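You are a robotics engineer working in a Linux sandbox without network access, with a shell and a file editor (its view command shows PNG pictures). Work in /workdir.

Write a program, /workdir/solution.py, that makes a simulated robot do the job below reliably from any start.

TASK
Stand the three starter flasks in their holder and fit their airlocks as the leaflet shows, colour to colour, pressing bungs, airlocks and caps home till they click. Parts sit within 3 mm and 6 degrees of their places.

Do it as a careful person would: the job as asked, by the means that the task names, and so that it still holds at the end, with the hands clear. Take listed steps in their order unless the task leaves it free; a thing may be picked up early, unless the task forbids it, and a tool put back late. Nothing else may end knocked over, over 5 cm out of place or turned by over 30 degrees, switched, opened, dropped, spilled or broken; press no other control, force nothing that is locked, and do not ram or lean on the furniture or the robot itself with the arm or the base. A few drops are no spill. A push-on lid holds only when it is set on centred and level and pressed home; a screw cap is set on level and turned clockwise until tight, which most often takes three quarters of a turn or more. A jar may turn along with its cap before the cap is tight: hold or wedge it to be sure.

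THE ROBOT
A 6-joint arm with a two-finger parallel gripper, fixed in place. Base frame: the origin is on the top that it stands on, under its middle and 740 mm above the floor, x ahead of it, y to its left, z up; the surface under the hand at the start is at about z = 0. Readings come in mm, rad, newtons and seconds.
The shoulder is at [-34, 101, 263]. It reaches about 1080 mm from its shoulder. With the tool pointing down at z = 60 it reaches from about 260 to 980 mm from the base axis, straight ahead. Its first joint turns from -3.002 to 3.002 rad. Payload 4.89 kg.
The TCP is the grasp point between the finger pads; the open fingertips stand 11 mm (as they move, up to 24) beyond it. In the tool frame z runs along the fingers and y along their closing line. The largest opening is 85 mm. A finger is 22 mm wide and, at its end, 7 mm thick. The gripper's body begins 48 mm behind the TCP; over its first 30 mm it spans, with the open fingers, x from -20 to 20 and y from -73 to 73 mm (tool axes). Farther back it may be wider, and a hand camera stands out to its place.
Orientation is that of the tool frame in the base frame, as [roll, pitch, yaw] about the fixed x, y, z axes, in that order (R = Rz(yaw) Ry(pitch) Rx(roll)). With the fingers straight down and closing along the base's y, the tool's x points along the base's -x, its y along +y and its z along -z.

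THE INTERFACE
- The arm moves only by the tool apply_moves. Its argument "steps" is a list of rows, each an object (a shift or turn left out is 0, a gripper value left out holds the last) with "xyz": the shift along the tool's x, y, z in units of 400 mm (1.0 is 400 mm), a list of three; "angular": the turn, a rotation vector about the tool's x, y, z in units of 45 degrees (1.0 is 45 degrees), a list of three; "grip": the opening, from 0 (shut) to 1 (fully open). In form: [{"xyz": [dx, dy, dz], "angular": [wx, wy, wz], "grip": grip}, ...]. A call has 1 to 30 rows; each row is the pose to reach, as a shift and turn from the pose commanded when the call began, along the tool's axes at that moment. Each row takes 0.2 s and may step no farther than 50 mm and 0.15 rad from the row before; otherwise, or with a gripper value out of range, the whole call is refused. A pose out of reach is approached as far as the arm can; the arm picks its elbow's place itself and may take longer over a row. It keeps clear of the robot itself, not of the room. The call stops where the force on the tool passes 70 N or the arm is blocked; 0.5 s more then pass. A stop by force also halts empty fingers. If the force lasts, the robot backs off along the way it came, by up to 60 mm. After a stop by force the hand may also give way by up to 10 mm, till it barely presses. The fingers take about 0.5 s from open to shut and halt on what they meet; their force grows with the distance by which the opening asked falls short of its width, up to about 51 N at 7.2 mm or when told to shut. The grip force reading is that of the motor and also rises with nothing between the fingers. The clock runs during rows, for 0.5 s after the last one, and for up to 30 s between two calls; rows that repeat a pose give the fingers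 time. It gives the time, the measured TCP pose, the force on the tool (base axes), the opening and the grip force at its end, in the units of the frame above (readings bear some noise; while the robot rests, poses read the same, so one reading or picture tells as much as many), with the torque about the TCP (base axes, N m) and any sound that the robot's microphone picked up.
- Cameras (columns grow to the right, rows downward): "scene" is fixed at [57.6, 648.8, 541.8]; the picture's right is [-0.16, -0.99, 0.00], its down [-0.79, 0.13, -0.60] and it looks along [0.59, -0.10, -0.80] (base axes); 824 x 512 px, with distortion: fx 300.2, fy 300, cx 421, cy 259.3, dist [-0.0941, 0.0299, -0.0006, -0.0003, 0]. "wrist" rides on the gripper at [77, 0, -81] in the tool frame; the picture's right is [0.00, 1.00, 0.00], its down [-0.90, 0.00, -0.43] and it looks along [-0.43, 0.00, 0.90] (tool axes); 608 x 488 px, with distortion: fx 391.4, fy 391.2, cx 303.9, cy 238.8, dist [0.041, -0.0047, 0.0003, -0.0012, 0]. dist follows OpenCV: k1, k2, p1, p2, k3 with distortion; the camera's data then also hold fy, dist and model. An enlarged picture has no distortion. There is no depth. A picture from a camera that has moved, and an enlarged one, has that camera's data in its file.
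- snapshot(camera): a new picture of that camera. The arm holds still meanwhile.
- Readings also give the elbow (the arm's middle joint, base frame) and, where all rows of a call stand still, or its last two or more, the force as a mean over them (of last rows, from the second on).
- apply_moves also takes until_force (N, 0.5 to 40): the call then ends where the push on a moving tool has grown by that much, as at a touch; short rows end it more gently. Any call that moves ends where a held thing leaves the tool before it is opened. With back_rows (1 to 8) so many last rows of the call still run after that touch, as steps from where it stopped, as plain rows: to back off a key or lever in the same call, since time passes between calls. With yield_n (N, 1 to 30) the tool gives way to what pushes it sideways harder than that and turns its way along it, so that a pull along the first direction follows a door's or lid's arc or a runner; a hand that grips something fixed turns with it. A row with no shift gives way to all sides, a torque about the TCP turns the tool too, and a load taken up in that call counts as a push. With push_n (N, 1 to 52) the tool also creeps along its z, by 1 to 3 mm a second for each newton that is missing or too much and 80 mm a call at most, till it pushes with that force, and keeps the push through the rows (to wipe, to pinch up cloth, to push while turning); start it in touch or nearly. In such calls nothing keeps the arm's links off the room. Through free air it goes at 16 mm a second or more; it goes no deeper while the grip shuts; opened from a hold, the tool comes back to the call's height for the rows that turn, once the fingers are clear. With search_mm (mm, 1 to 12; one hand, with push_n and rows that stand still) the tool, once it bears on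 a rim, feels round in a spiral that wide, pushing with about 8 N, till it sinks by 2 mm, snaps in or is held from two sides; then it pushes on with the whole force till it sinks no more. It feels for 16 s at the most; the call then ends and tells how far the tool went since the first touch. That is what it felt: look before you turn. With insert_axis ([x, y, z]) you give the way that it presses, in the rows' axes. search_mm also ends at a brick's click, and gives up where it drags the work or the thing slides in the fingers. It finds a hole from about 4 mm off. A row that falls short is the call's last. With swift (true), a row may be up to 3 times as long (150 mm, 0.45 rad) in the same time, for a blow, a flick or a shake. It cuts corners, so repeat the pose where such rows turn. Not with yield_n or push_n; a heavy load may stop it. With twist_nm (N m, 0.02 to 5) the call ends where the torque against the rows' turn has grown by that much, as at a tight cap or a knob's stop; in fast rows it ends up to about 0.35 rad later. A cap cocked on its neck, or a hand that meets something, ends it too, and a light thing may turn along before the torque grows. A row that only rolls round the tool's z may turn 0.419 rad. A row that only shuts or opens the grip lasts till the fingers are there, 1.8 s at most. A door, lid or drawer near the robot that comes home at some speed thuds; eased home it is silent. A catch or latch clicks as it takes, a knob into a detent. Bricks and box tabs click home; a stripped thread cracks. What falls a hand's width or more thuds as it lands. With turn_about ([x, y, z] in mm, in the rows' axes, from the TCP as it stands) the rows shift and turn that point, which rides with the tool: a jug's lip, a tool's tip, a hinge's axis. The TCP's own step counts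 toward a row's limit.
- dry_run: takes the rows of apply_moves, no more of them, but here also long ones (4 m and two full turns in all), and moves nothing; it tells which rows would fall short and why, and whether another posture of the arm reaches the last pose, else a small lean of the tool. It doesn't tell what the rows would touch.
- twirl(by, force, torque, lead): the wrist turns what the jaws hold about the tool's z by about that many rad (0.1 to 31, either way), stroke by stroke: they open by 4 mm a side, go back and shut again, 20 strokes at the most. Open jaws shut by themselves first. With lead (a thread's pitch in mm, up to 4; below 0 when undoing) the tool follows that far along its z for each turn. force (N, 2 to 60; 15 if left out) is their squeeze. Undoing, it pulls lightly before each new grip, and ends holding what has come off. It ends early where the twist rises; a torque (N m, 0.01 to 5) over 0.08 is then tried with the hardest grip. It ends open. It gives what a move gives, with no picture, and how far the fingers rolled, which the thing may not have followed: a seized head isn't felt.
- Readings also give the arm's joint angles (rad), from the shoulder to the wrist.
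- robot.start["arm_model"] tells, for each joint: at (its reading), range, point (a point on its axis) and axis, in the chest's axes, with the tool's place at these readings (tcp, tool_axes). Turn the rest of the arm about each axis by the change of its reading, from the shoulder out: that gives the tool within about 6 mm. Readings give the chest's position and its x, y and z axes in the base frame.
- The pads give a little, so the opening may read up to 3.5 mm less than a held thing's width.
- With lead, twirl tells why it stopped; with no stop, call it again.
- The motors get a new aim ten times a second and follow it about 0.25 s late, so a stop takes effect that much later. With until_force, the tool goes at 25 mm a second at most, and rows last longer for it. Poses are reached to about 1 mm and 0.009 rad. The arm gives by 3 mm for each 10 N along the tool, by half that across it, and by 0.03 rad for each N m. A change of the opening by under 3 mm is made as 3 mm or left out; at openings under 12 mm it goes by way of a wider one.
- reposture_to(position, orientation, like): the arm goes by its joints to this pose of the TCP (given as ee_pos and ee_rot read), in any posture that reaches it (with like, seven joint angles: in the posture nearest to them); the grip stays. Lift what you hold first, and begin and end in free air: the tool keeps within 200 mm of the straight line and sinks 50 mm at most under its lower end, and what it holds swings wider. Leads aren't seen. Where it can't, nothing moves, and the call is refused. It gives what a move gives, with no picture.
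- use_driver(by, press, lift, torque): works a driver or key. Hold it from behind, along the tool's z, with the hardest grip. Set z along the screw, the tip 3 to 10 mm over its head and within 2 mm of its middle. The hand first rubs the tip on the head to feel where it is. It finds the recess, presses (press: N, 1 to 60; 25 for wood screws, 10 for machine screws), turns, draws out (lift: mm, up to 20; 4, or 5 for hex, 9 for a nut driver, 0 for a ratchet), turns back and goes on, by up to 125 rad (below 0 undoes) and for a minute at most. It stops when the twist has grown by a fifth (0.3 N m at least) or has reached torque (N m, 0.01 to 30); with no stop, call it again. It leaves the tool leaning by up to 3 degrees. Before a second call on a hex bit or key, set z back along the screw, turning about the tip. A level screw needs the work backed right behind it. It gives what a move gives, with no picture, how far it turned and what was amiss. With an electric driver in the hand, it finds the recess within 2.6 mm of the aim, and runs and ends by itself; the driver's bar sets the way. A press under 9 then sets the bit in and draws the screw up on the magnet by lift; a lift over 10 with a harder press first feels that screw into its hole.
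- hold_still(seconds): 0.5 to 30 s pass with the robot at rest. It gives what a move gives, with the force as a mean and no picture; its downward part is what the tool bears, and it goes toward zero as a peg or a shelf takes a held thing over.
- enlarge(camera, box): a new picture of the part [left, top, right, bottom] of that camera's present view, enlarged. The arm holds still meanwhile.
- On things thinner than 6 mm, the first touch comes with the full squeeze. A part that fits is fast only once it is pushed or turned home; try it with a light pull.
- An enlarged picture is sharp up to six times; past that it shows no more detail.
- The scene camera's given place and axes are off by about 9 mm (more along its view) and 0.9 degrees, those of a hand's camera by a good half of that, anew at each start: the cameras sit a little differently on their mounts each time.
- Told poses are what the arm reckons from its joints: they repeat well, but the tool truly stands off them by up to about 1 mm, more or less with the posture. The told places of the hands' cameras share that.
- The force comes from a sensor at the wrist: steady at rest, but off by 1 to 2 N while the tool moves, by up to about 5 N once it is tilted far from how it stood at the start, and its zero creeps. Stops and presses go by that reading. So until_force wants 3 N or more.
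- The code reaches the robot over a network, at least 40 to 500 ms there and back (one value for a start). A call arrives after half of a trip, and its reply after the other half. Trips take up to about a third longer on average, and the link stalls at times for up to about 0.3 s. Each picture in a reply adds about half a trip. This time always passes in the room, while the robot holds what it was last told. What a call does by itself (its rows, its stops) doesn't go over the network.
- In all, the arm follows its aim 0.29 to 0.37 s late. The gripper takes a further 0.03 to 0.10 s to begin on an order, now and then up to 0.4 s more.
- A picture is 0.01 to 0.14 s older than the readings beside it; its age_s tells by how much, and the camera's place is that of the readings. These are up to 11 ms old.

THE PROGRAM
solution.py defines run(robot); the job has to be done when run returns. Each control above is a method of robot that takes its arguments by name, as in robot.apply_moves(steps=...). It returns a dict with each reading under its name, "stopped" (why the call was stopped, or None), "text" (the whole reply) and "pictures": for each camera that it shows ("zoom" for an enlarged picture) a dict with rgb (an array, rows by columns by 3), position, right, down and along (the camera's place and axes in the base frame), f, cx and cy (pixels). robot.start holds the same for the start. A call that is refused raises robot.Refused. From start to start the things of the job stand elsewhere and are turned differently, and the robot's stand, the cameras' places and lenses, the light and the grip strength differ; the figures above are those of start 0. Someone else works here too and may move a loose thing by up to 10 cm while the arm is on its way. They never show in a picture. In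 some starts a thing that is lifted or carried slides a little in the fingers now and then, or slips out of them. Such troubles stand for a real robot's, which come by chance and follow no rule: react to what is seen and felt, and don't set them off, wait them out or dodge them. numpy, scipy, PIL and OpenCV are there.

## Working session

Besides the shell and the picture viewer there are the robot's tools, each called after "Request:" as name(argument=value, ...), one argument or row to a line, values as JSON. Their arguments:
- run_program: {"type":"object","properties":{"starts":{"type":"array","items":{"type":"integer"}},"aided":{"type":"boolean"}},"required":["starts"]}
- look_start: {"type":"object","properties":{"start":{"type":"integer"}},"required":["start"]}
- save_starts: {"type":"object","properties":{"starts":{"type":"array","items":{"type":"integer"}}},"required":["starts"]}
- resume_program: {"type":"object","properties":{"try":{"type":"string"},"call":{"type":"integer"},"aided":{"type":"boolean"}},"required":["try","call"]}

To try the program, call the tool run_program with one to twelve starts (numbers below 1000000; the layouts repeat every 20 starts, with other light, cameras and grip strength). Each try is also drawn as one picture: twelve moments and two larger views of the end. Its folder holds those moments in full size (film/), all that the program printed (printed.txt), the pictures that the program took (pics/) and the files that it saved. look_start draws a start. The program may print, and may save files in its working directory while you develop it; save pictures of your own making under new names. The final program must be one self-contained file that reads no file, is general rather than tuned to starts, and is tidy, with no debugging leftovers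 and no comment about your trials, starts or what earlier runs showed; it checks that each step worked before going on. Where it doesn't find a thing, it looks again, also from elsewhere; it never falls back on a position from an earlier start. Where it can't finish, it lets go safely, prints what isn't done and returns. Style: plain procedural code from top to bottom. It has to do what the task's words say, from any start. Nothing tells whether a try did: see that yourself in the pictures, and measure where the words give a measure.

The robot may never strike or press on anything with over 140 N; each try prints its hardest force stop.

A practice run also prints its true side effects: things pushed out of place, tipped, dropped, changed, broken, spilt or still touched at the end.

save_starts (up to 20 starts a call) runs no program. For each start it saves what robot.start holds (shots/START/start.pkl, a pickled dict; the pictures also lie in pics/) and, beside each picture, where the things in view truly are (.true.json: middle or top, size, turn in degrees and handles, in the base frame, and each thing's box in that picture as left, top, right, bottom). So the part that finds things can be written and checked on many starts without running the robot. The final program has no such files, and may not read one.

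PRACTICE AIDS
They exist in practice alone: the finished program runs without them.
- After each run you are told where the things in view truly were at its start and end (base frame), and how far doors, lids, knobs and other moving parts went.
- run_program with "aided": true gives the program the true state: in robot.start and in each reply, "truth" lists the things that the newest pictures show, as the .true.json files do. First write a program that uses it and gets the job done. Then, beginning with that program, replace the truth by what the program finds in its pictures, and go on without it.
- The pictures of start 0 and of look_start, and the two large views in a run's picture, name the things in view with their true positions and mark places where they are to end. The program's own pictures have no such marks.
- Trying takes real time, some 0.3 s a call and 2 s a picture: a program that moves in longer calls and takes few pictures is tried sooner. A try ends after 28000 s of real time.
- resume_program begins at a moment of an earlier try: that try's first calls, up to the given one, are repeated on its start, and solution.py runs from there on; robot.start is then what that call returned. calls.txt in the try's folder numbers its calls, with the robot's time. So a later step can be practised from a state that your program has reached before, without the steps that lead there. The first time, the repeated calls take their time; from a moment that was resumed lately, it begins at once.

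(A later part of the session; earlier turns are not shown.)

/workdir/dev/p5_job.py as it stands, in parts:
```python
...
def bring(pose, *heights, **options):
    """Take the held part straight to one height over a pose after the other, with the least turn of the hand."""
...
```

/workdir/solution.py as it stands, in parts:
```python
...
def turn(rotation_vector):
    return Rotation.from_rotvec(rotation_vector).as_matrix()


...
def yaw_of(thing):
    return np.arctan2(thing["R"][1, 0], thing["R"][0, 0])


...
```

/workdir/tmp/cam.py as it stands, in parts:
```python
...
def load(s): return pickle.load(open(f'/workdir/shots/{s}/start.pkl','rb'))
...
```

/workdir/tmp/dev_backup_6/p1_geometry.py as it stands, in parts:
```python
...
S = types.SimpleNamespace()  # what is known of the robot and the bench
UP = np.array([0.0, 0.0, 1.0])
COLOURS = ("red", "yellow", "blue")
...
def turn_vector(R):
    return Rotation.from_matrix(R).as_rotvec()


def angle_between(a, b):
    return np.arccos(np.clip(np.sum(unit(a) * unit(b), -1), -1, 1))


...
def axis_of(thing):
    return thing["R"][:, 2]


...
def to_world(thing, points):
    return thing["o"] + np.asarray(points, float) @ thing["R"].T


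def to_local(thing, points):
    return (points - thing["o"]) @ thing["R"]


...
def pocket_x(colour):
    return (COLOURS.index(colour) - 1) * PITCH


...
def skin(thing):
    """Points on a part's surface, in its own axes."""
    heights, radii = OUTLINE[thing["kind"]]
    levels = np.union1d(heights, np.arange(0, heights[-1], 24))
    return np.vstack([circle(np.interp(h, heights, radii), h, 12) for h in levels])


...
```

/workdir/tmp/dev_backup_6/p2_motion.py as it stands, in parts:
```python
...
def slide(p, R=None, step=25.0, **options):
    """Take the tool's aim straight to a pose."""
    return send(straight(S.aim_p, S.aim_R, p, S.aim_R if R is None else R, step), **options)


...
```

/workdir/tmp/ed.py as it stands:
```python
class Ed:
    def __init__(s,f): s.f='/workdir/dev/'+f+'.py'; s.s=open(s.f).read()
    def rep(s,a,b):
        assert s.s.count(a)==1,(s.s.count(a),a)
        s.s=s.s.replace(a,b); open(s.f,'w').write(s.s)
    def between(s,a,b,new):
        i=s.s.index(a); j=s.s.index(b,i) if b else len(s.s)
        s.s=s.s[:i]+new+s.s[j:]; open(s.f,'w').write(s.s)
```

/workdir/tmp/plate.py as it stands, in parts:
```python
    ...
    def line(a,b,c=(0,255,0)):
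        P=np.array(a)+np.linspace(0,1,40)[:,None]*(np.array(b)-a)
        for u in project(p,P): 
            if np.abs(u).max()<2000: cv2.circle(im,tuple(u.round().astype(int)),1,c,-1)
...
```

```bash
cd /workdir && python - <<'EOF'
import sys; sys.path.insert(0,'/workdir/tmp')
from ed import Ed
e=Ed('p5_job')
e.rep('''    bring(spot, 16)
    bring(spot, -6, until_force=4)
''','''    if angle_between(axis_of(part), axis_of(spot)) < 0.15:  # the hand has no room to follow a wider swing
        bring(spot, 26)
    lower()
''')
e.rep('''def let_go(place):
''','''def lower():
    """Lower the held part plumb till it touches."""
    slide(S.aim_p - (to_world(S.held, skin(S.held))[:, 2].min() + 8) * UP, step=17, until_force=4)


def let_go(place):
''')
e.rep('''        slide(S.aim_p - (S.held["o"][2] + 40) * UP, until_force=4)
''','''        lower()
''')
EOF
for f in x_probe x_press2 x_scan2 x_tuck x_nudge x_rock; do echo "#### $f"; cat tmp/$f.py; done
```

```text
#### x_probe

def experiment():
    np.set_printoptions(precision=2)
    part = min([p for p in S.parts if p['kind'] == 'bell'], key=lambda p: abs(np.linalg.norm(p['o'][:2]) - 750))
    HOLDS['bell'] = [(18, 0, (0,), 0)]
    H = S.holder
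    pick_up(part, [dict(part, o=to_world(H, (0, 0, 30)))])
    out = []
    for colour in ('yellow', 'red', 'blue'):
        c = to_world(H, (pocket_x(colour), 0, 0))
        goal = dict(part, o=c + 30 * UP, R=np.eye(3), state='loose')
        carry(part, goal)
        S.way_out = None
        for z, n in ((8.5, 32), (18.5, 16)) if colour == 'yellow' else ((8.5, 32),):
            bring(dict(goal, o=c + z * UP), 10, 0)
            for a in np.arange(n) * 2 * np.pi / n:
                d = H['R'] @ level(a)
                R = S.aim_R
                slide(S.aim_p + c + z * UP + 25 * d - part['o'])
                rest = S.force
                slide(S.aim_p + 12 * d, step=1.5, until_force=3)
                p = to_local(H, part['o']) - (pocket_x(colour), 0, 0)
                F = (S.force - rest) @ H['R']
                out.append((colour, z, a, *p, *F))
                say(1, colour, z, round(np.degrees(a)), p, 'r %.2f' % (np.hypot(*p[:2]) + 11), F)
        slide(S.aim_p + c + 10 * UP - part['o'])
        slide(S.aim_p + 60 * UP)
    pickle.dump(out, open('probe.pkl', 'wb'))
#### x_press2

def measure(part, tag, rest):
    pics = [take_picture()]
    adjust(pics, [freedom(column('yellow'), part['o'], np.eye(3), (1.5, 1.5, 1), (0.03, 0.03, 0))], (6, 3, 2, 2))
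    t = true_of(part)
    H = S.holder
    say(0, tag, 'F', ((S.force - rest) @ H['R']).round(), 'tcp', to_local(H, S.p), 'axis', np.degrees(axis_of(part) @ H['R'])[:2], 'mid', to_local(H, middle_of(part)), 'true', to_local(H, np.array(t['centre'])).round(1), t['tilt'], t['foot_top_z'], t['yaw'], S.reply.get('heard') or '', (S.reply['stopped'] or '')[:30])

def experiment():
    np.set_printoptions(precision=2)
    part = part_named('flask', 'yellow')
    H = S.holder
    narrow = H['R'] @ level(0.77)
    bung = part_named('bung', 'yellow')
    seat = dict(bung, R=np.eye(3), o=on_axis(bung, 32) - 32 * UP - 8 * narrow)
    push = grasps_for(bung, [(32, 0, (0,), 0)])[0]
    spins = np.arange(48) * np.pi / 24
    p, R = hand_pose(seat, push, spins)
    cost = crowding(p + 3 * UP, R, 0, None, [part, bung], 2) + 300 * (1 - abs(R[:, :, 1] @ narrow))
    i = np.argmin(cost); p, R = p[i], R[i]
    S.opening = 0.0
    travel(p + 30 * UP, R)
    rest = S.force
    measure(part, 'free', rest)
    steer(p - 8 * UP, R, until_force=5)
    for f in (10, 20, 30, 40, 50, 56, 62, 64):
        push_with(f, UP, rest)
        measure(part, f, rest)
    for side in (5, 10, 14):
        v = 62 * UP + side * narrow
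        for k in range(2):
            push_with(np.linalg.norm(v), unit(v), rest)
        measure(part, f'side {side}', rest)
    for k in range(2):
        note(S.robot.hold_still(seconds=10))
        measure(part, 'wait', rest)
    for f in (40, 20, 5):
        push_with(f, UP, rest)
        measure(part, f, rest)
    slide(S.p + 20 * UP)
    measure(part, 'free', rest)
#### x_scan2

def experiment():
    np.set_printoptions(precision=2)
    part = part_named('flask', 'yellow')
    H = S.holder
    pick_up(part, [seat_of(part)])
    n = np.array([0.707, 0.707, 0])
    for tilt, shift, depth, mode in ((4.3, 1.0, 4, 'free'), (2.5, 2.5, 2, 'free'), (0, 0, 0, 'free'), (2.5, 2.5, 2, 'touch'), (2.5, 1.0, 2, 'free'), (3.2, 4, 3, 'free'), (0, 0, 0, 'touch')):
        POCKET_FIT['yellow'] = (-shift * n + 2.6 * UP, np.radians(tilt) * np.cross(UP, n))
        seat, place = carry(part, seat_of(part))
        bring(seat, 21)
        bring(seat, 14)
        rest = S.force
        axis, pivot, p, R = axis_of(seat), S.held['o'], S.aim_p, S.aim_R
        yaw0 = true_of(part)['yaw']; R0 = S.R
        take_picture(); yaw0 = true_of(part)['yaw']
        row = []
        for spin in np.radians(np.arange(-11, 12, 2.0)):
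            twist = turn(spin * axis)
            turned, lifted = pivot + twist @ (p - pivot), S.aim_p + (p - S.aim_p) @ axis * axis
            poses = [(lifted, S.aim_R)] * 2 + straight(lifted, S.aim_R, turned, twist @ R, 20)
            if mode == 'free':
                send(poses + [(turned + (h - 14) * axis, twist @ R) for h in (14, 7, 2, -depth, -depth)])
            else:
                send(poses)
                slide(turned - 20 * axis, until_force=4)
            o = to_local(H, part['o'])
            row.append(((yaw0 + np.degrees(spin) - 90) % 22.5, height_over(seat), (S.force - rest) @ axis, o @ n, np.degrees(axis_of(part) @ H['R'] @ n)))
        slide(S.aim_p + 25 * axis)
        take_picture()
        row = np.array(row)
        c = np.linalg.lstsq(np.c_[np.ones(12), np.cos(16 * np.radians(row[:, 0])), np.sin(16 * np.radians(row[:, 0]))], row[:, 1], rcond=None)
        say(0, tilt, shift, depth, mode, 'slip', true_of(part)['yaw'] - yaw0 - 11, 'amp %.2f best %.1f rms %.2f' % (np.hypot(*c[0][1:]), np.degrees(np.arctan2(-c[0][2], -c[0][1])) / 16 % 22.5, np.sqrt(c[1][0] / 9)))
        for r in row.T: say(0, '   ', r.round(1))
#### x_tuck

def experiment():
    np.set_printoptions(precision=2)
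    part = part_named('flask', 'yellow')
    H = S.holder
    HOLDS['flask'] = [(35, 105, 14, (0,), 0)]
    pick_up(part, [seat_of(part)])
    n = H['R'] @ np.array([0.707, 0.707, 0])
    POCKET_FIT['yellow'] = ((-1.1, -1.1, 2.7), (-0.055, 0.055, 0))
    seat, place = carry(part, seat_of(part))
    def spin_by(a):
        T = turn(a * axis_of(part))
        slide(part['o'] + T @ (S.aim_p - part['o']), T @ S.aim_R)
    cur = np.arctan2(np.cross(S.R[:, 1], n) @ UP, S.R[:, 1] @ n)
    cur = (cur + np.pi / 2) % np.pi - np.pi / 2
    spin_by(cur)
    take_picture()
    spin_by(np.radians((13.5 - (true_of(part)['yaw'] - 90) + 11.25) % 22.5 - 11.25 - 3))
    look_at_load(part, seat)
    centre = to_world(H, (0, 0, 6))
    for k in range(4):
        bring(seat, 21)
        rest, T0 = S.force, np.array(S.reply['torque'])
        bring(seat, 3)
        off_p, off_R = S.aim_p - S.p, S.R.T @ S.aim_R
        def go(base, top, z, tag):
            axis = unit(135 * UP + (top - base) * n)
            R = align(axis_of(part), axis) @ S.R
            slide(centre + base * n + z * UP - R @ S.grasp['o'] + off_p, R @ off_R)
            take_picture(); t = true_of(part)
            F, T = S.force - rest, np.array(S.reply['torque']) - T0
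            say(0, k, tag, (base, top, z), 'bottom %.2f %.2f' % ((part['o'] - centre) @ n, (part['o'] - centre)[2]), 'tilt %.2f' % np.degrees(axis_of(part) @ n), 'F %.1f %.1f' % (F @ n, F[2]), 'T %.2f' % (T @ np.cross(UP, n)), 'w', S.width, 'true', to_local(H, np.array(t['centre'])).round(1), t['tilt'], t['foot_top_z'], (t['yaw'] - 90) % 22.5)
        go(2, 9, 4, 'a'); go(6, 9, 4, 'b'); go(6, 8, 0, 'c'); go(7, 6, -2, 'd'); go(8, 3, -4, 'e'); go(8, 0, -5, 'f'); go(0, 6, 2, 'g')
        slide(S.aim_p + 30 * UP)
        spin_by(np.radians(2))
        look_at_load(part, seat)
#### x_nudge

def experiment():
    np.set_printoptions(precision=2)
    part = part_named('flask', 'yellow')
    H = S.holder
    n = H['R'] @ np.array([0.707, 0.707, 0])
    def measure(tag, rest):
        take_picture(); t = true_of(part)
        F = S.force - rest
        say(0, tag, 'F %.1f %.1f' % (F @ n, F[2]), 'tip %.2f %.2f' % ((S.p + 23.7 * S.R[:, 2] - H['o']) @ n, (S.p + 23.7 * S.R[:, 2])[2]), 'true', to_local(H, np.array(t['centre'])).round(1), t['tilt'], t['foot_top_z'], (t['yaw'] - 90) % 22.5, S.reply.get('heard') or '', (S.reply['stopped'] or '')[:30])
    dip = np.radians(42)
    z = np.cos(dip) * n - np.sin(dip) * UP
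    best = None
    for sign in (1, -1):
        x = sign * np.cross(UP, n)
        for R in (np.stack([x, np.cross(z, x), z], 1), np.stack([np.cross(x, z), x, z], 1)):
            tip = H['o'] - 40 * n + 36 * UP
            p = tip - 23.7 * z
            c = crowding(np.array([p - 15 * z, p - 70 * z]), np.array([R, R]), 0, None, [part], -5).sum() + (30 if abs(R[:, 1] @ x) > 0.5 else 0)
            say(0, sign, c)
            if best is None or c < best[0]: best = c, p, R
    _, p, R = best
    S.opening = 0.0
    travel(p - 70 * z, R)
    steer(p - 20 * z, R)
    rest = S.force
    measure('free', rest)
    slide(S.aim_p + 40 * z, until_force=4)
    for angle in (30, 42):
        d = -np.cos(np.radians(angle)) * n + np.sin(np.radians(angle)) * UP
        for f in (8, 16, 24, 32, 40, 48, 55):
            push_with(f, d, rest)
            measure((angle, f), rest)
        push_with(20, d, rest); push_with(4, d, rest)
    slide(S.p - 40 * z)
    measure('free', rest)
#### x_rock

def push_with(v, rest):
    return slide(S.aim_p + S.R @ (GIVE * ((S.force - rest - v) @ S.R)))

def measure(part, tag, rest):
    pics = [take_picture()]
    adjust(pics, [freedom(column('yellow'), part['o'], np.eye(3), (1.5, 1.5, 1), (0.03, 0.03, 0))], (6, 3, 2, 2))
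    t = true_of(part)
    H = S.holder
    say(0, tag, 'F', ((S.force - rest) @ H['R']).round(), 'tcp', to_local(H, S.p), 'axis', np.degrees(axis_of(part) @ H['R'])[:2], 'true', to_local(H, np.array(t['centre'])).round(1), t['tilt'], t['foot_top_z'], t['yaw'], S.reply.get('heard') or '', (S.reply['stopped'] or '')[:30])

def experiment():
    np.set_printoptions(precision=2)
    part = part_named('flask', 'yellow')
    H = S.holder
    narrow = H['R'] @ level(0.77)
    side = np.cross(UP, narrow)
    bung = part_named('bung', 'yellow')
    seat = dict(bung, R=np.eye(3), o=on_axis(bung, 32) - 32 * UP - 8 * narrow)
    push = grasps_for(bung, [(38, 32, 0, (0,), 0)])[0]
    spins = np.arange(48) * np.pi / 24
    p, R = hand_pose(seat, push, spins)
    p = p + (23.7 - fingertip(38)) * UP
    cost = crowding(p + 3 * UP, R, 0, None, [part, bung], 2) + 300 * (1 - abs(R[:, :, 1] @ narrow))
    i = np.argmin(cost); p, R = p[i], R[i]
    S.opening = 0.0
    travel(p + 30 * UP, R)
    rest = S.force
    measure(part, 'free', rest)
    steer(p - 8 * UP, R, until_force=5)
    for f in (15, 30, 45, 55, 58):
        push_with(f * UP, rest)
    measure(part, 58, rest)
    for bias in (8, 14):
        for k in range(2):
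            push_with(58 * UP + bias * narrow, rest)
        measure(part, f'bias {bias}', rest)
        for amp in (3, 5, 8):
            c = S.aim_p.copy()
            send([(c + amp * s * side, S.aim_R) for s in [1, 1, -1, -1] * 7 + [0, 0]])
            measure(part, f'rock {amp}', rest)
            for k in range(2):
                push_with(58 * UP + bias * narrow, rest)
            measure(part, f'  after', rest)
        for amp in (3, 5):
            c = S.aim_p.copy()
            send([(c + amp * (np.cos(a) * side + np.sin(a) * narrow), S.aim_R) for a in np.arange(28) * np.pi / 3] + [(c, S.aim_R)] * 2)
            measure(part, f'circle {amp}', rest)
            for k in range(2):
                push_with(58 * UP + bias * narrow, rest)
            measure(part, f'  after', rest)
    for f in (40, 20, 5):
        push_with(f * UP, rest)
    slide(S.p + 20 * UP)
    measure(part, 'free', rest)
```

```bash
cd /workdir && for k in "tuck:go(2, 9, 4" "nudge:dip = np.radians(42)" "rock:rock {amp}" "press2:side {side}" "scan2:for tilt, shift, depth, mode" "probe:probe.pkl"; do echo "## ${k%%:*}"; grep -lF "${k#*:}" runs/*/solution.py | tr '\n' ' '; echo; done; cat > tmp/t95.py <<'EOF'
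exec(open('/workdir/tmp/lib.py').read())
import glob
rows=[]
for run in sorted(glob.glob('runs/06[1-8]_*')+glob.glob('runs/07[03]_*')):
    fs=sorted(glob.glob(run+'/log/p*.pkl'))
    if not fs: continue
    raw,st,T=pickle.load(open(fs[-1],'rb')); H=st['holder']
    get=lambda n:[np.array(t['centre'],float) for t in T if t['name'].startswith('yellow') and n in t['name']]
    P=[get(n) for n in ('flask','bung','airlock','cap')]
    if not all(P) or P[3][0][2]<200: continue
    yaw=np.round(yaw_of(H)/(np.pi/2))*np.pi/2; Ht=dict(H,R=turn(yaw*UP))
    P=np.array([p[0] for p in P]); 
    rows.append((run,H['o'],yaw,P))
for yaw in sorted({r[2] for r in rows}):
    O=np.array([r[1] for r in rows if r[2]==yaw]); m=(O[:,:2]+12)%50-12; print(yaw,len(O),m.mean(0),m.std(0))
out=[]
for run,o,yaw,P in rows:
    O=np.array([r[1] for r in rows if r[2]==yaw]); m=((O[:,:2]+12)%50-12).mean(0)
    ot=np.r_[np.round((o[:2]-m)/50)*50+m,0]
    L=(P-ot)@turn(yaw*UP); h=np.array([70,136,171,215.])
    A=np.c_[np.ones(4),h]; c=np.linalg.lstsq(A,L[:,:2],rcond=None)[0]; tilt=np.linalg.norm(c[1])
    z=(L[:,2]-h*np.cos(tilt)).mean()-6
    out.append((*c[0],z,np.degrees(tilt),np.degrees(np.arctan2(c[1][1],c[1][0])),np.linalg.norm([*c[0],z]),np.linalg.norm([*(c[0]+70*c[1]),z-70*(1-np.cos(tilt))])))
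out=np.array(out); print(len(out)); print(out.mean(0),out.std(0)); print(np.sort(out[:,5]))
EOF
python tmp/t95.py
```

```text
## tuck
runs/058_start48/solution.py 
## nudge
runs/059_start48/solution.py 
## rock
runs/067_start123/solution.py 
## press2
runs/053_start48/solution.py runs/054_start48/solution.py 
## scan2
runs/057_start48/solution.py 
## probe
runs/017_start8/solution.py runs/052_start48/solution.py 
-3.141592653589793 4 [ 9.82 -6.82] [0.59 0.25]
-1.5707963267948966 5 [7.55 9.71] [0.45 0.19]
-0.0 4 [-10.04   7.38] [0.31 0.83]
1.5707963267948966 46 [ -6.94 -10.11] [0.91 0.62]
3.141592653589793 8 [ 9.99 -7.52] [0.59 0.54]
67
[-0.64 -1.72  2.52  4.51 39.49  3.23  4.67] [0.57 0.76 0.19 0.22 5.69 0.45 0.51]
[2.47 2.49 2.49 2.52 2.54 2.54 2.73 2.73 2.76 2.77 2.77 2.79 2.91 2.97 2.99 2.99 3.01 3.01 3.04 3.04 3.04 3.04 3.04 3.04 3.06 3.1  3.1  3.1  3.1  3.1  3.1  3.12 3.13 3.16 3.16 3.17 3.18 3.23 3.25
 3.26 3.3  3.32 3.38 3.42 3.42 3.42 3.45 3.45 3.45 3.46 3.46 3.47 3.51 3.6  3.65 3.65 3.65 3.65 3.66 3.77 3.77 3.78 3.83 3.9  3.9  3.98 5.21]
```

```bash
cd /workdir && for r in 054_start48 058_start48 059_start48 067_start123; do echo "## $r"; cut -c1-190 runs/$r/printed.txt | head -36; done; echo; cut -c1-120 runs/057_start48/printed.txt | head -44
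```

```text
## 054_start48
free F [0. 0. 0.] tcp [  2.58   1.39 212.28] axis [3.22 2.88] mid [ 3.51  2.61 79.14] true [ 3.5  2.5 78. ] 4 [5.0, 152.0] -53.0  
10 F [-1.  0.  8.] tcp [  3.13   0.06 184.87] axis [3.2  2.74] mid [ 3.72  2.56 78.79] true [ 3.5  2.5 78. ] 4 [5.0, 151.0] -53.0  
20 F [-1.  0. 19.] tcp [  2.99   0.11 184.84] axis [3.24 2.73] mid [ 3.69  2.55 78.6 ] true [ 3.5  2.5 78. ] 4 [5.0, 151.0] -53.0  
30 F [-3.  3. 28.] tcp [  3.22  -0.06 184.81] axis [3.32 2.65] mid [ 3.83  2.52 78.56] true [ 3.5  2.5 78. ] 4 [5.0, 152.0] -54.0  
40 F [-5.  2. 40.] tcp [  3.4   -0.27 184.76] axis [3.42 2.56] mid [ 3.83  2.38 78.53] true [ 3.5  2.5 78. ] 4 [5.0, 152.0] -54.0  
50 F [-1.  2. 48.] tcp [  3.5   -0.49 184.82] axis [3.45 2.52] mid [ 4.05  2.17 78.55] true [ 3.5  2.5 78. ] 4 [5.0, 152.0] -54.0  
56 F [-2.  2. 55.] tcp [  3.4   -0.51 184.73] axis [3.39 2.52] mid [ 3.98  2.17 78.58] true [ 3.5  2.5 78. ] 4 [5.0, 152.0] -54.0  
62 F [-3.  1. 62.] tcp [  3.42  -0.12 184.52] axis [3.42 2.55] mid [ 3.93  2.45 78.35] true [ 3.5  2.5 78. ] 4 [5.0, 152.0] -54.0  
64 F [-4.  1. 64.] tcp [  3.38  -0.16 184.52] axis [3.41 2.57] mid [ 3.91  2.37 78.36] true [ 3.5  2.5 78. ] 4 [5.0, 152.0] -54.0  
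side 5 F [ 2.  4. 61.] tcp [  2.03   1.   184.69] axis [3.03 3.02] mid [ 3.36  2.92 78.47] true [ 3.5  2.5 78. ] 4 [5.0, 152.0] -54.0  
side 10 F [ 4.  7. 62.] tcp [  1.92   0.84 184.7 ] axis [2.95 3.07] mid [ 3.37  2.77 78.54] true [ 3.5  2.5 78. ] 4 [5.0, 152.0] -54.0  
side 14 F [10. 11. 61.] tcp [  1.77   1.01 184.74] axis [3.01 3.08] mid [ 3.41  2.98 78.43] true [ 3.5  2.5 78. ] 4 [5.0, 152.0] -54.0  
wait F [ 9. 11. 62.] tcp [  1.61   1.24 184.74] axis [2.93 3.2 ] mid [ 3.37  3.05 78.41] true [ 3.5  2.5 78. ] 4 [5.0, 152.0] -54.0  
wait F [ 9. 12. 62.] tcp [  1.61   1.24 184.74] axis [2.88 3.19] mid [ 3.39  3.08 78.5 ] true [ 3.5  2.5 78. ] 4 [5.0, 152.0] -54.0  
40 F [ 7.  3. 41.] tcp [  0.92   1.9  184.66] axis [2.6  3.45] mid [ 2.93  3.25 78.51] true [ 2.5  3.5 78. ] 4 [5.0, 152.0] -54.0  
20 F [ 5. -0. 21.] tcp [  0.13   3.04 184.81] axis [2.33 3.82] mid [ 2.54  3.77 78.58] true [ 2.5  3.5 78. ] 5 [4.0, 153.0] -54.0  
5 F [ 3. -0.  8.] tcp [ -0.14   3.49 185.15] axis [2.12 4.06] mid [ 2.51  3.9  78.82] true [ 2.5  3.5 79. ] 5 [4.0, 153.0] -54.0  
free F [-0.  0. -0.] tcp [ -1.38   3.82 204.29] axis [2.92 3.16] mid [ 3.27  2.97 78.86] true [ 3.5  2.5 78. ] 4 [5.0, 152.0] -54.0  
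## 058_start48
0 a (2, 9, 4) bottom -1.36 4.40 tilt 3.90 F -3.6 0.0 T 0.37 w 36.0 true [ 1.5  2.5 80. ] 4 [6.0, 154.0] 11.0
0 b (6, 9, 4) bottom -0.72 4.46 tilt 3.45 F -6.3 0.2 T 1.05 w 36.0 true [ 1.5  2.5 80. ] 4 [6.0, 153.0] 11.0
0 c (6, 8, 0) bottom -0.15 4.32 tilt 3.23 F -4.4 8.4 T 1.19 w 36.0 true [ 1.5  2.5 80. ] 4 [6.0, 153.0] 11.0
0 d (7, 6, -2) bottom 0.57 4.25 tilt 2.67 F 1.6 13.2 T 1.68 w 36.0 true [ 1.5  2.5 80. ] 4 [6.0, 153.0] 11.0
0 e (8, 3, -4) bottom 2.86 3.64 tilt 1.45 F 12.7 16.3 T 2.37 w 36.8 true [ 1.5  2.5 80. ] 4 [6.0, 153.0] 11.0
0 f (8, 0, -5) bottom 4.65 3.52 tilt 0.27 F 18.3 18.1 T 2.18 w 37.6 true [ 1.5  1.5 80. ] 3 [7.0, 153.0] 11.0
0 g (0, 6, 2) bottom 0.13 3.53 tilt 2.46 F 1.9 2.5 T 0.13 w 36.0 true [ 1.5  2.5 80. ] 3 [7.0, 153.0] 11.0
1 a (2, 9, 4) bottom -0.55 3.52 tilt 3.65 F -2.0 1.2 T 0.36 w 36.0 true [ 2.5  2.5 79. ] 4 [5.0, 153.0] 13.0
1 b (6, 9, 4) bottom -0.13 3.32 tilt 3.41 F -2.8 -0.4 T 0.33 w 36.0 true [ 2.5  2.5 79. ] 4 [5.0, 153.0] 13.0
1 c (6, 8, 0) bottom -0.17 3.14 tilt 3.31 F -2.1 9.0 T 1.17 w 36.0 true [ 2.5  2.5 79. ] 4 [5.0, 153.0] 13.0
1 d (7, 6, -2) bottom 0.07 3.43 tilt 3.05 F 3.7 13.4 T 1.89 w 36.0 true [ 2.5  2.5 79. ] 4 [5.0, 153.0] 13.0
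1 e (8, 3, -4) bottom 2.14 3.09 tilt 1.92 F 11.3 15.0 T 2.38 w 36.8 true [ 2.5  2.5 79. ] 4 [6.0, 153.0] 13.0
1 f (8, 0, -5) bottom 4.29 2.75 tilt 0.64 F 17.0 15.5 T 2.17 w 37.6 true [ 2.5  2.5 80. ] 3 [6.0, 153.0] 13.0
1 g (0, 6, 2) bottom -0.41 3.13 tilt 2.86 F 2.2 2.5 T 0.11 w 36.0 true [ 1.5  2.5 80. ] 3 [6.0, 153.0] 13.0
2 a (2, 9, 4) bottom -0.86 4.39 tilt 3.95 F -2.4 1.2 T 0.45 w 36.0 true [ 2.5  2.5 80. ] 4 [6.0, 154.0] 15.0
2 b (6, 9, 4) bottom -0.67 3.47 tilt 3.34 F -4.6 0.5 T 0.68 w 36.0 true [ 2.5  2.5 79. ] 4 [6.0, 153.0] 15.0
2 c (6, 8, 0) bottom -0.46 3.42 tilt 3.25 F -2.5 9.3 T 1.40 w 36.0 true [ 2.5  2.5 79. ] 4 [6.0, 153.0] 15.0
2 d (7, 6, -2) bottom -0.18 3.34 tilt 2.98 F 3.3 13.9 T 1.99 w 36.0 true [ 2.5  2.5 79. ] 4 [6.0, 153.0] 15.0
2 e (8, 3, -4) bottom 1.73 2.94 tilt 1.83 F 10.6 16.4 T 2.45 w 36.8 true [ 2.5  1.5 80. ] 3 [6.0, 153.0] 14.0
2 f (8, 0, -5) bottom 3.61 3.21 tilt 0.12 F 13.6 18.9 T 2.25 w 37.2 true [ 1.5  0.5 80. ] 3 [8.0, 153.0] 14.0
2 g (0, 6, 2) bottom -0.76 2.54 tilt 2.67 F -0.2 3.0 T 0.21 w 36.0 true [ 1.5  1.5 80. ] 3 [7.0, 153.0] 14.0
3 a (2, 9, 4) bottom -0.96 3.77 tilt 3.85 F -4.5 1.2 T 0.33 w 35.6 true [ 2.5  2.5 79. ] 4 [5.0, 153.0] 15.0
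3 b (6, 9, 4) bottom -1.11 3.87 tilt 3.78 F -3.7 0.3 T 1.27 w 35.6 true [ 2.5  2.5 79. ] 4 [6.0, 153.0] 15.0
3 c (6, 8, 0) bottom -0.87 3.67 tilt 3.65 F -0.9 8.9 T 1.51 w 36.0 true [ 2.5  2.5 79. ] 4 [6.0, 153.0] 15.0
3 d (7, 6, -2) bottom -0.16 3.75 tilt 3.13 F 5.7 12.9 T 2.03 w 36.0 true [ 2.5  2.5 79. ] 4 [6.0, 153.0] 15.0
3 e (8, 3, -4) bottom 1.43 3.32 tilt 1.94 F 11.3 16.7 T 2.38 w 36.8 true [ 2.5  1.5 80. ] 3 [7.0, 153.0] 15.0
3 f (8, 0, -5) bottom 3.25 3.79 tilt 0.33 F 12.4 18.6 T 2.19 w 37.2 true [ 1.5  0.5 80. ] 3 [8.0, 153.0] 15.0
3 g (0, 6, 2) bottom -0.82 3.12 tilt 2.81 F -0.4 2.8 T 0.11 w 35.6 true [ 1.5  1.5 80. ] 3 [7.0, 153.0] 14.0
## 059_start48
1 0.0
1 30.0
-1 2.2152615590009805
-1 30.0
free F 0.0 0.0 tip -56.01 49.05 true [ 2.5  3.5 78. ] 5 [5.0, 152.0] 14.5  
(30, 8) F -4.7 4.9 tip -40.53 35.19 true [ 2.5  3.5 78. ] 5 [5.0, 152.0] 14.5  
(30, 16) F -12.8 7.8 tip -40.11 34.73 true [ 2.5  3.5 78. ] 5 [5.0, 152.0] 14.5  
(30, 24) F -19.4 13.8 tip -40.15 34.65 true [ 2.5  3.5 78. ] 5 [5.0, 152.0] 14.5  
(30, 32) F -26.7 15.0 tip -40.21 34.64 true [ 2.5  3.5 78. ] 5 [5.0, 152.0] 14.5  
(30, 40) F -37.1 20.5 tip -39.99 34.67 true [ 2.5  3.5 78. ] 5 [5.0, 152.0] 14.5  
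(30, 48) F -41.2 26.0 tip -39.92 34.59 true [ 2.5  3.5 78. ] 5 [5.0, 152.0] 14.5  
(30, 55) F -44.3 27.8 tip -39.74 34.65 true [ 2.5  3.5 78. ] 5 [5.0, 152.0] 14.5  
(42, 8) F -7.6 5.1 tip -39.89 34.96 true [ 1.5  4.5 79. ] 5 [4.0, 153.0] 13.5  
(42, 16) F -12.0 10.9 tip -39.89 34.79 true [ 2.5  3.5 79. ] 5 [4.0, 153.0] 13.5  
(42, 24) F -17.3 13.3 tip -39.80 34.70 true [ 2.5  3.5 79. ] 5 [4.0, 153.0] 13.5  
(42, 32) F -22.7 21.3 tip -39.94 34.70 true [ 2.5  3.5 78. ] 5 [4.0, 153.0] 13.5  
(42, 40) F -32.0 28.6 tip -39.83 34.68 true [ 2.5  3.5 78. ] 5 [4.0, 152.0] 13.5  
(42, 48) F -36.1 31.5 tip -39.84 34.67 true [ 2.5  3.5 78. ] 5 [4.0, 152.0] 13.5  
(42, 55) F -41.5 36.2 tip -39.68 34.60 true [ 2.5  3.5 78. ] 5 [5.0, 152.0] 13.5  
free F 0.2 0.1 tip -69.59 61.46 true [ 1.5  4.5 79. ] 5 [4.0, 153.0] 12.5  
## 067_start123
free F [0. 0. 0.] tcp [  1.73   1.86 213.65] axis [3.02 3.48] true [ 3.9  2.6 78. ] 4 [5.0, 152.0] 126.0  
58 F [-2.  1. 57.] tcp [  2.58   0.44 184.81] axis [3.35 2.93] true [ 4.9  2.6 78. ] 4 [5.0, 152.0] 126.0  
bias 8 F [ 4.  5. 56.] tcp [  2.36   0.48 184.88] axis [3.28 3.03] true [ 4.9  2.6 78. ] 4 [5.0, 152.0] 126.0  
rock 3 F [ 3.  6. 56.] tcp [  1.72   1.31 184.8 ] axis [3.1  3.33] true [ 3.9  2.6 78. ] 4 [5.0, 152.0] 126.0  
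  after F [ 6.  7. 58.] tcp [  1.55   1.7  185.05] axis [3.04 3.42] true [ 3.9  2.6 78. ] 4 [5.0, 152.0] 126.0  
rock 5 F [ 4.  5. 59.] tcp [  1.8    0.75 184.93] axis [3.24 3.12] true [ 3.9  2.6 78. ] 4 [5.0, 152.0] 126.0  
  after F [ 6.  7. 58.] tcp [  1.59   1.2  184.84] axis [3.12 3.3 ] true [ 3.9  2.6 78. ] 4 [5.0, 152.0] 126.0  
rock 8 F [ 6.  6. 56.] tcp [  1.57   1.2  184.82] axis [3.13 3.28] true [ 3.9  2.6 78. ] 4 [5.0, 152.0] 126.0  
  after F [ 6.  6. 58.] tcp [  1.35   1.75 184.78] axis [3.03 3.43] true [ 3.9  2.6 78. ] 4 [5.0, 152.0] 126.0  
circle 3 F [ 6.  7. 58.] tcp [  1.37   1.61 184.85] axis [3.14 3.41] true [ 3.9  2.6 78. ] 4 [5.0, 152.0] 126.0  
  after F [ 6.  7. 58.] tcp [  1.28   1.71 184.86] axis [3.11 3.44] true [ 3.9  2.6 78. ] 4 [5.0, 152.0] 126.0  
circle 5 F [ 6.  6. 58.] tcp [  1.35   1.7  184.84] axis [3.05 3.41] true [ 3.9  2.6 78. ] 4 [5.0, 152.0] 126.0  
  after F [ 6.  6. 58.] tcp [  1.31   1.68 184.8 ] axis [2.99 3.41] true [ 3.9  2.6 78. ] 4 [5.0, 152.0] 126.0  
bias 14 F [ 9.  9. 59.] tcp [  1.11   1.58 184.87] axis [3.02 3.46] true [ 3.9  2.6 78. ] 4 [5.0, 152.0] 126.0  
rock 3 F [ 9.  8. 60.] tcp [  1.19   1.45 184.82] axis [3.02 3.4 ] true [ 3.9  2.6 78. ] 4 [5.0, 152.0] 126.0  
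  after F [12. 10. 57.] tcp [  1.15   1.89 184.91] axis [2.95 3.42] true [ 3.9  2.6 78. ] 4 [5.0, 152.0] 126.0  
rock 5 F [12. 11. 57.] tcp [  1.51   0.99 184.93] axis [3.1  3.27] true [ 3.9  2.6 78. ] 4 [5.0, 152.0] 126.0  
  after F [12. 11. 57.] tcp [  0.85   1.46 184.86] axis [2.96 3.45] true [ 3.9  2.6 78. ] 4 [5.0, 152.0] 126.0  
rock 8 F [11. 10. 57.] tcp [  0.92   1.36 184.93] axis [3.01 3.45] true [ 3.9  2.6 78. ] 4 [5.0, 152.0] 126.0  
  after F [ 7. 10. 60.] tcp [  1.21   1.41 184.82] axis [3.05 3.45] true [ 3.9  2.6 78. ] 4 [5.0, 152.0] 126.0  
circle 3 F [ 8.  9. 60.] tcp [  1.22   1.45 184.84] axis [3.01 3.43] true [ 3.9  2.6 78. ] 4 [5.0, 152.0] 126.0  
  after F [11. 12. 57.] tcp [  0.93   1.39 184.95] axis [3.08 3.46] true [ 3.9  2.6 78. ] 4 [5.0, 152.0] 126.0  
circle 5 F [12. 11. 57.] tcp [  1.09   1.19 184.99] axis [3.14 3.37] true [ 3.9  2.6 78. ] 4 [5.0, 152.0] 126.0  
  after F [11. 12. 58.] tcp [  1.04   1.35 185.02] axis [3.09 3.4 ] true [ 3.9  2.6 78. ] 4 [5.0, 152.0] 126.0  
free F [-0. -0. -0.] tcp [ -0.74   3.76 204.88] axis [3.07 3.48] true [ 3.9  2.6 78. ] 4 [5.0, 152.0] 126.0  

4.3 1.0 4 free slip 0.0 amp 0.56 best 14.7 rms 0.39
    [ 0.5  2.5  4.5  6.5  8.5 10.5 12.5 14.5 16.5 18.5 20.5  0. ]
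    [1.7 1.6 1.2 0.7 0.5 0.4 0.4 0.4 0.2 0.2 0.1 0.7]
    [14.2 11.7 15.  13.4 12.4 13.1 11.7 11.  12.5 10.1 10.4 12.5]
    [-0.6 -0.4 -0.7 -0.1  0.3  0.4  0.2  0.3 -0.3 -0.5 -0.3 -0.5]
    [4.3 4.1 4.4 4.3 4.  3.9 4.  4.  4.2 4.3 4.1 4.3]
2.5 2.5 2 free slip 0.0 amp 0.09 best 3.6 rms 0.17
    [ 7.5  9.5 11.5 13.5 15.5 17.5 19.5 21.5  1.   3.   5.   7. ]
    [2.4 2.5 2.3 2.1 2.4 2.4 2.5 2.3 2.3 1.9 2.2 2.3]
    [ 8.6 11.7  9.6  8.8 10.1 10.3 10.9  9.8  9.3  8.8  9.4  8.8]
    [-0.6 -0.4 -0.3 -0.1 -0.2 -0.7 -0.7 -0.9 -1.  -1.1 -1.  -0.8]
    [2.3 2.2 2.3 2.2 2.2 2.5 2.4 2.5 2.4 2.5 2.5 2.5]
0 0 0 free slip 0.0 amp 0.18 best 9.5 rms 0.17
    [15.5 17.5 19.5 21.5  1.   3.   5.   7.   9.  11.  13.  15. ]
    [3.9 4.  4.1 4.  3.9 3.7 3.6 3.7 3.8 3.7 3.6 3.4]
    [ 9.6 10.2  9.8  9.3 10.1  7.5  8.   8.8  9.9  8.6  9.3  7.4]
    [ 0.5  0.1  0.1 -0.  -0.3 -0.5 -0.5 -0.5 -0.4 -0.1  0.1  0.3]
    [-0.2  0.  -0.1 -0.   0.   0.1  0.1  0.1  0.   0.  -0.  -0.1]
2.5 2.5 2 touch slip 0.0 amp 0.48 best 3.5 rms 0.92
    [ 8.  10.  12.  14.  16.  18.  20.  22.   1.5  3.5  5.5  7.5]
    [3.3 4.2 3.1 4.1 2.7 4.8 4.6 2.2 2.3 3.9 2.3 3.7]
    [ 0.5 -0.3 -0.7  0.  -0.5 -0.4 -0.4 -0.2  0.   0.  -0.4 -0.1]
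    [-0.7 -1.5 -0.5 -1.4 -0.5 -2.1 -1.8 -0.3 -0.4 -2.3 -0.6 -0.8]
    [2.1 2.2 2.  2.3 2.1 2.4 2.3 2.3 2.  2.6 2.3 1.8]
2.5 1.0 2 free slip 0.0 amp 0.17 best 19.9 rms 0.20
    [ 0.5  2.5  4.5  6.5  8.5 10.5 12.5 14.5 16.5 18.5 20.5  0. ]
    [1.3 1.2 1.2 1.8 1.8 1.6 1.5 1.1 1.3 1.4 1.4 1.4]
    [ 8.7  6.7 10.1  9.1  8.3  8.   8.8  5.7  8.2  8.3  8.4  7.8]
    [-0.9 -1.2 -1.1 -1.  -0.9 -0.6 -0.5 -0.4 -0.7 -0.8 -1.  -1. ]
    [2.8 2.8 2.8 2.6 2.5 2.6 2.6 2.6 2.7 2.7 2.8 2.7]
3.2 4 3 free slip 0.0 amp 1.10 best 22.3 rms 0.66
    [ 7.5  9.5 11.5 13.5 15.5 17.5 19.5 21.5  1.   3.   5.   7. ]
    [4.4 4.2 4.4 4.2 2.2 2.3 2.5 2.3 2.2 1.9 2.3 2.5]
    [19.  17.9 18.6 19.4 12.3 12.  12.8 12.9 13.5 11.7 12.4 13.8]
    [-2.7 -2.6 -2.8 -2.5 -1.6 -1.5 -1.9 -2.  -2.  -1.9 -1.8 -1.7]
    [3.  3.1 3.1 3.  2.9 2.7 2.9 2.9 3.  2.8 2.7 2.8]
0 0 0 touch slip 0.0 amp 1.02 best 14.6 rms 0.75
    [14.5 16.5 18.5 20.5  0.   2.   4.   6.   8.  10.  12.  14. ]
    [4.2 6.1 6.2 7.3 6.8 6.7 8.2 7.1 7.  6.8 5.2 6.4]
    [ 0.6  0.1  0.8  0.2 -0.3  1.   0.2  0.2  0.4 -0.3  0.3  0.1]
    [-0.2  1.7  1.1  1.9  1.7  1.4  2.9  1.9  1.8  2.1  0.9  2.2]
    [ 0.2 -0.5 -0.2 -0.4 -0.5 -0.1 -0.7 -0.5 -0.3 -0.6 -0.2 -0.5]
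```

```bash
cd /workdir && ls runs/052_start48 runs/017_start8; cat > tmp/t96.py <<'EOF'
import pickle,numpy as np,cv2
out=pickle.load(open('/workdir/runs/052_start48/probe.pkl','rb'))
im=np.full((700,1400,3),255,np.uint8)
for key,col in ((('yellow',8.5),(0,160,200)),(('yellow',18.5),(0,140,0)),(('red',8.5),(0,0,255)),(('blue',8.5),(255,0,0))):
    D=np.array([o[2:] for o in out if o[:2]==key]); a=np.arctan2(D[:,2],D[:,1])%(2*np.pi); r=np.hypot(D[:,1],D[:,2])+11
    n=len(r)//2
    print(key,'r',r.round(1)); print('   diam',(r[:n]+r[n:]).round(1))
    cv2.polylines(im,[np.c_[np.degrees(D[:,0])*3.8+10,700-(r-38)*80].astype(np.int32)],False,col,2)
for r in range(39,47): cv2.line(im,(0,700-(r-38)*80),(1400,700-(r-38)*80),(200,200,200)); cv2.putText(im,str(r),(2,700-(r-38)*80),0,0.5,(0,0,0))
for d in range(0,361,45): cv2.putText(im,str(d),(int(d*3.8+10),690),0,0.5,(0,0,0))
cv2.imwrite('/workdir/tmp/a.png',im)
EOF
python tmp/t96.py
```

```text
runs/017_start8:
calls.txt
film
film.png
log.pkl
pics
printed.txt
probe.pkl
solution.py

runs/052_start48:
calls.txt
film
film.png
full.txt
log
pics
printed.txt
probe.pkl
solution.py
('yellow', 8.5) r [44.5 45.  45.  42.6 41.7 42.1 43.3 46.5 45.7 46.3 46.  43.1 42.4 42.9
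 44.3 45.5 44.9 45.3 42.3 41.2 41.2 42.2 45.2 44.5 43.7 44.4 46.7 43.1
 41.6 41.8 43.  45.1]
   diam [89.4 90.3 87.3 83.8 82.9 84.2 88.5 91.  89.4 90.7 92.7 86.3 84.  84.6
 87.3 90.5]
('yellow', 18.5) r [44.5 45.  41.7 43.5 45.9 45.2 42.2 45.2 44.8 42.5 41.2 44.9 43.8 46.6
 42.3 43.9]
   diam [89.3 87.5 82.9 88.4 89.7 91.9 84.5 89.1]
('red', 8.5) r [44.5 45.5 44.6 43.5 43.9 45.6 47.5 46.1 45.5 46.1 47.7 44.4 43.3 43.4
 44.7 45.5 44.9 45.6 47.4 48.7 48.2 47.3 46.2 44.  43.7 44.  45.7 47.8
 48.  48.5 47.4 45.3]
   diam [89.4 91.1 92.  92.2 92.  92.9 93.7 90.1 89.1 90.1 93.5 92.2 91.3 91.9
 92.1 90.8]
('blue', 8.5) r [44.4 44.8 47.  44.8 43.6 43.8 45.9 46.5 46.  46.7 45.9 43.7 43.4 44.
 47.  45.  44.6 45.2 42.9 42.  42.2 43.9 47.  44.7 44.1 44.6 43.4 42.
 41.5 42.9 45.5 45.2]
   diam [88.9 90.  89.9 86.8 85.8 87.7 92.9 91.1 90.  91.3 89.3 85.7 84.9 86.9
 92.5 90.3]
```

View /workdir/tmp/a.png

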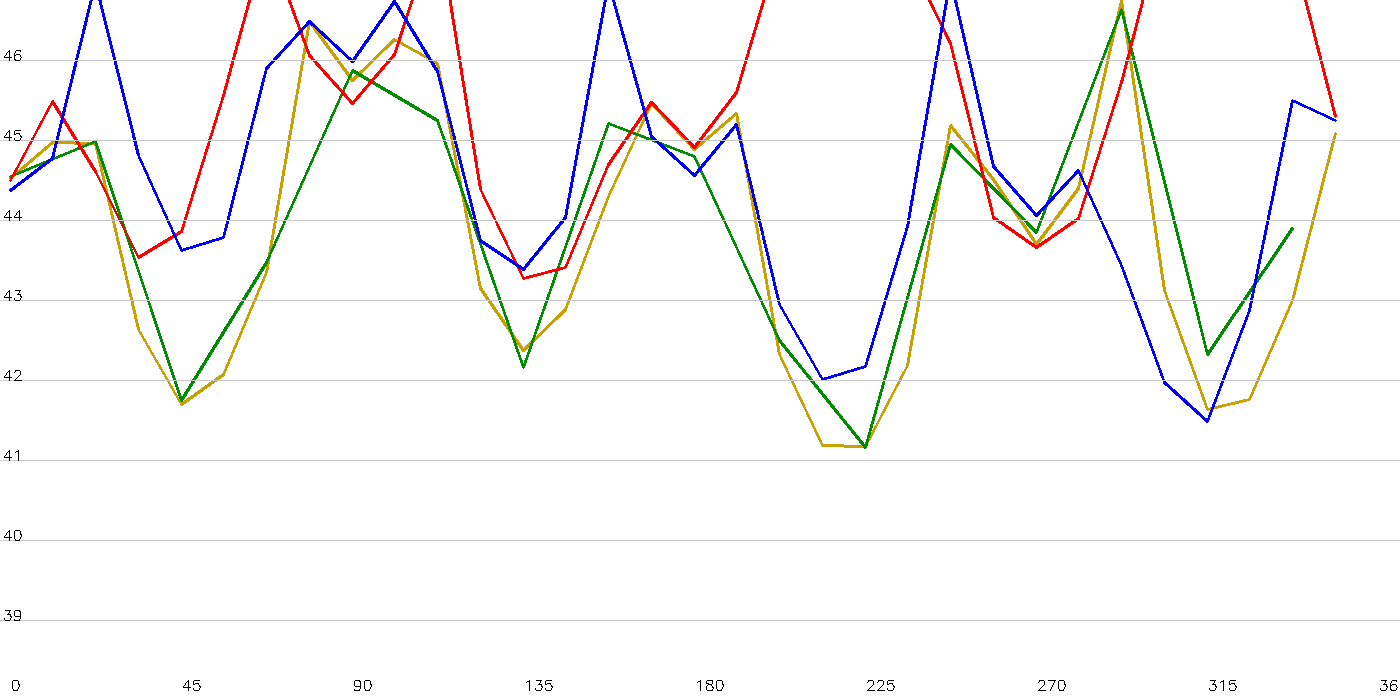

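```bash
cd /workdir && cat > tmp/t97.py <<'EOF'
exec(open('/workdir/tmp/lib.py').read())
import glob
def true_holder(H):
    yaw=np.round(yaw_of(H)/(np.pi/2))*np.pi/2; R=turn(yaw*UP); off=R@(-10,7.25,0)
    return dict(H,R=R,o=np.round((H['o']-off)/50)*50+off)
if __name__=='__main__':
  res={k:[] for k in ('red','blue','H','bellred','bellblue','bellyellow')}
  for run in sorted(sum([glob.glob('runs/'+a+'_*') for a in sys.argv[1:]],[])):
    fs=sorted(glob.glob(run+'/log/p*.pkl'))
    if not fs: continue
    raw,st,T=pickle.load(open(fs[-1],'rb')); H=true_holder(st['holder'])
    res['H'].append(np.r_[to_local(H,st['holder']['o'])[:2],np.degrees(turn_vector(st['holder']['R']@H['R'].T))[2]])
    for c in COLOURS:
        P=[np.array(t['centre'],float) for t in T if t['name'].startswith(c) and t['centre'][2]>72]
        if len(P)<4: continue
        if c!='yellow': res[c].append(to_local(H,np.mean(P,0))[:2]-(pocket_x(c),0))
        B=[np.array(t['centre'],float) for t in T if 'white airlock bell' in t['name'] and np.linalg.norm(t['centre']-P[2])<20]
        if B: res['bell'+c].append(((B[0]-(P[2]+(P[3]-P[2])*8/44))@H['R'])[:2])
  for k,v in res.items():
    v=np.array(v); print(k,len(v),v.mean(0),v.std(0),'norms',np.sort(np.linalg.norm(v[:,:2],axis=1))[-14:])
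  print(np.array(sorted(res['red'],key=lambda v:-np.linalg.norm(v)))[:12].T)
EOF
python tmp/t97.py '06[1-8]' '07[03]'
```

```text
red 64 [-0.12 -1.02] [0.93 0.91] norms [2.25 2.36 2.36 2.46 2.46 2.46 2.46 2.46 2.46 2.46 2.46 3.01 3.01 3.01]
blue 66 [0.03 0.07] [0.39 0.66] norms [1.03 1.03 1.03 1.03 1.03 1.03 1.25 1.25 1.25 1.25 1.25 1.75 1.75 2.75]
H 84 [-0.15 -0.18 -0.02] [0.84 0.89 0.12] norms [1.28 1.31 1.33 1.45 1.48 1.57 1.59 1.79 2.42 2.43 2.53 2.66 4.53 4.53]
bellred 64 [-0.05 -0.08] [0.99 0.83] norms [1.41 1.41 1.41 1.41 2.   2.   2.   2.   2.24 2.24 2.24 2.24 3.   3.16]
bellblue 66 [ 0.21 -0.06] [0.86 0.97] norms [1.41 1.41 1.41 1.41 2.   2.   2.   2.24 2.24 2.24 2.24 2.24 2.24 3.  ]
bellyellow 67 [0.44 0.37] [1.19 1.13] norms [2.48 2.48 2.5  2.54 2.54 2.54 2.68 2.85 2.95 3.01 3.17 3.38 3.73 3.82]
[[-2.    2.   -2.    1.    1.   -1.    1.   -1.   -1.   -1.    1.    2.  ]
 [-2.25 -2.25 -2.25 -2.25 -2.25 -2.25 -2.25 -2.25 -2.25 -2.25 -2.25 -1.25]]
```

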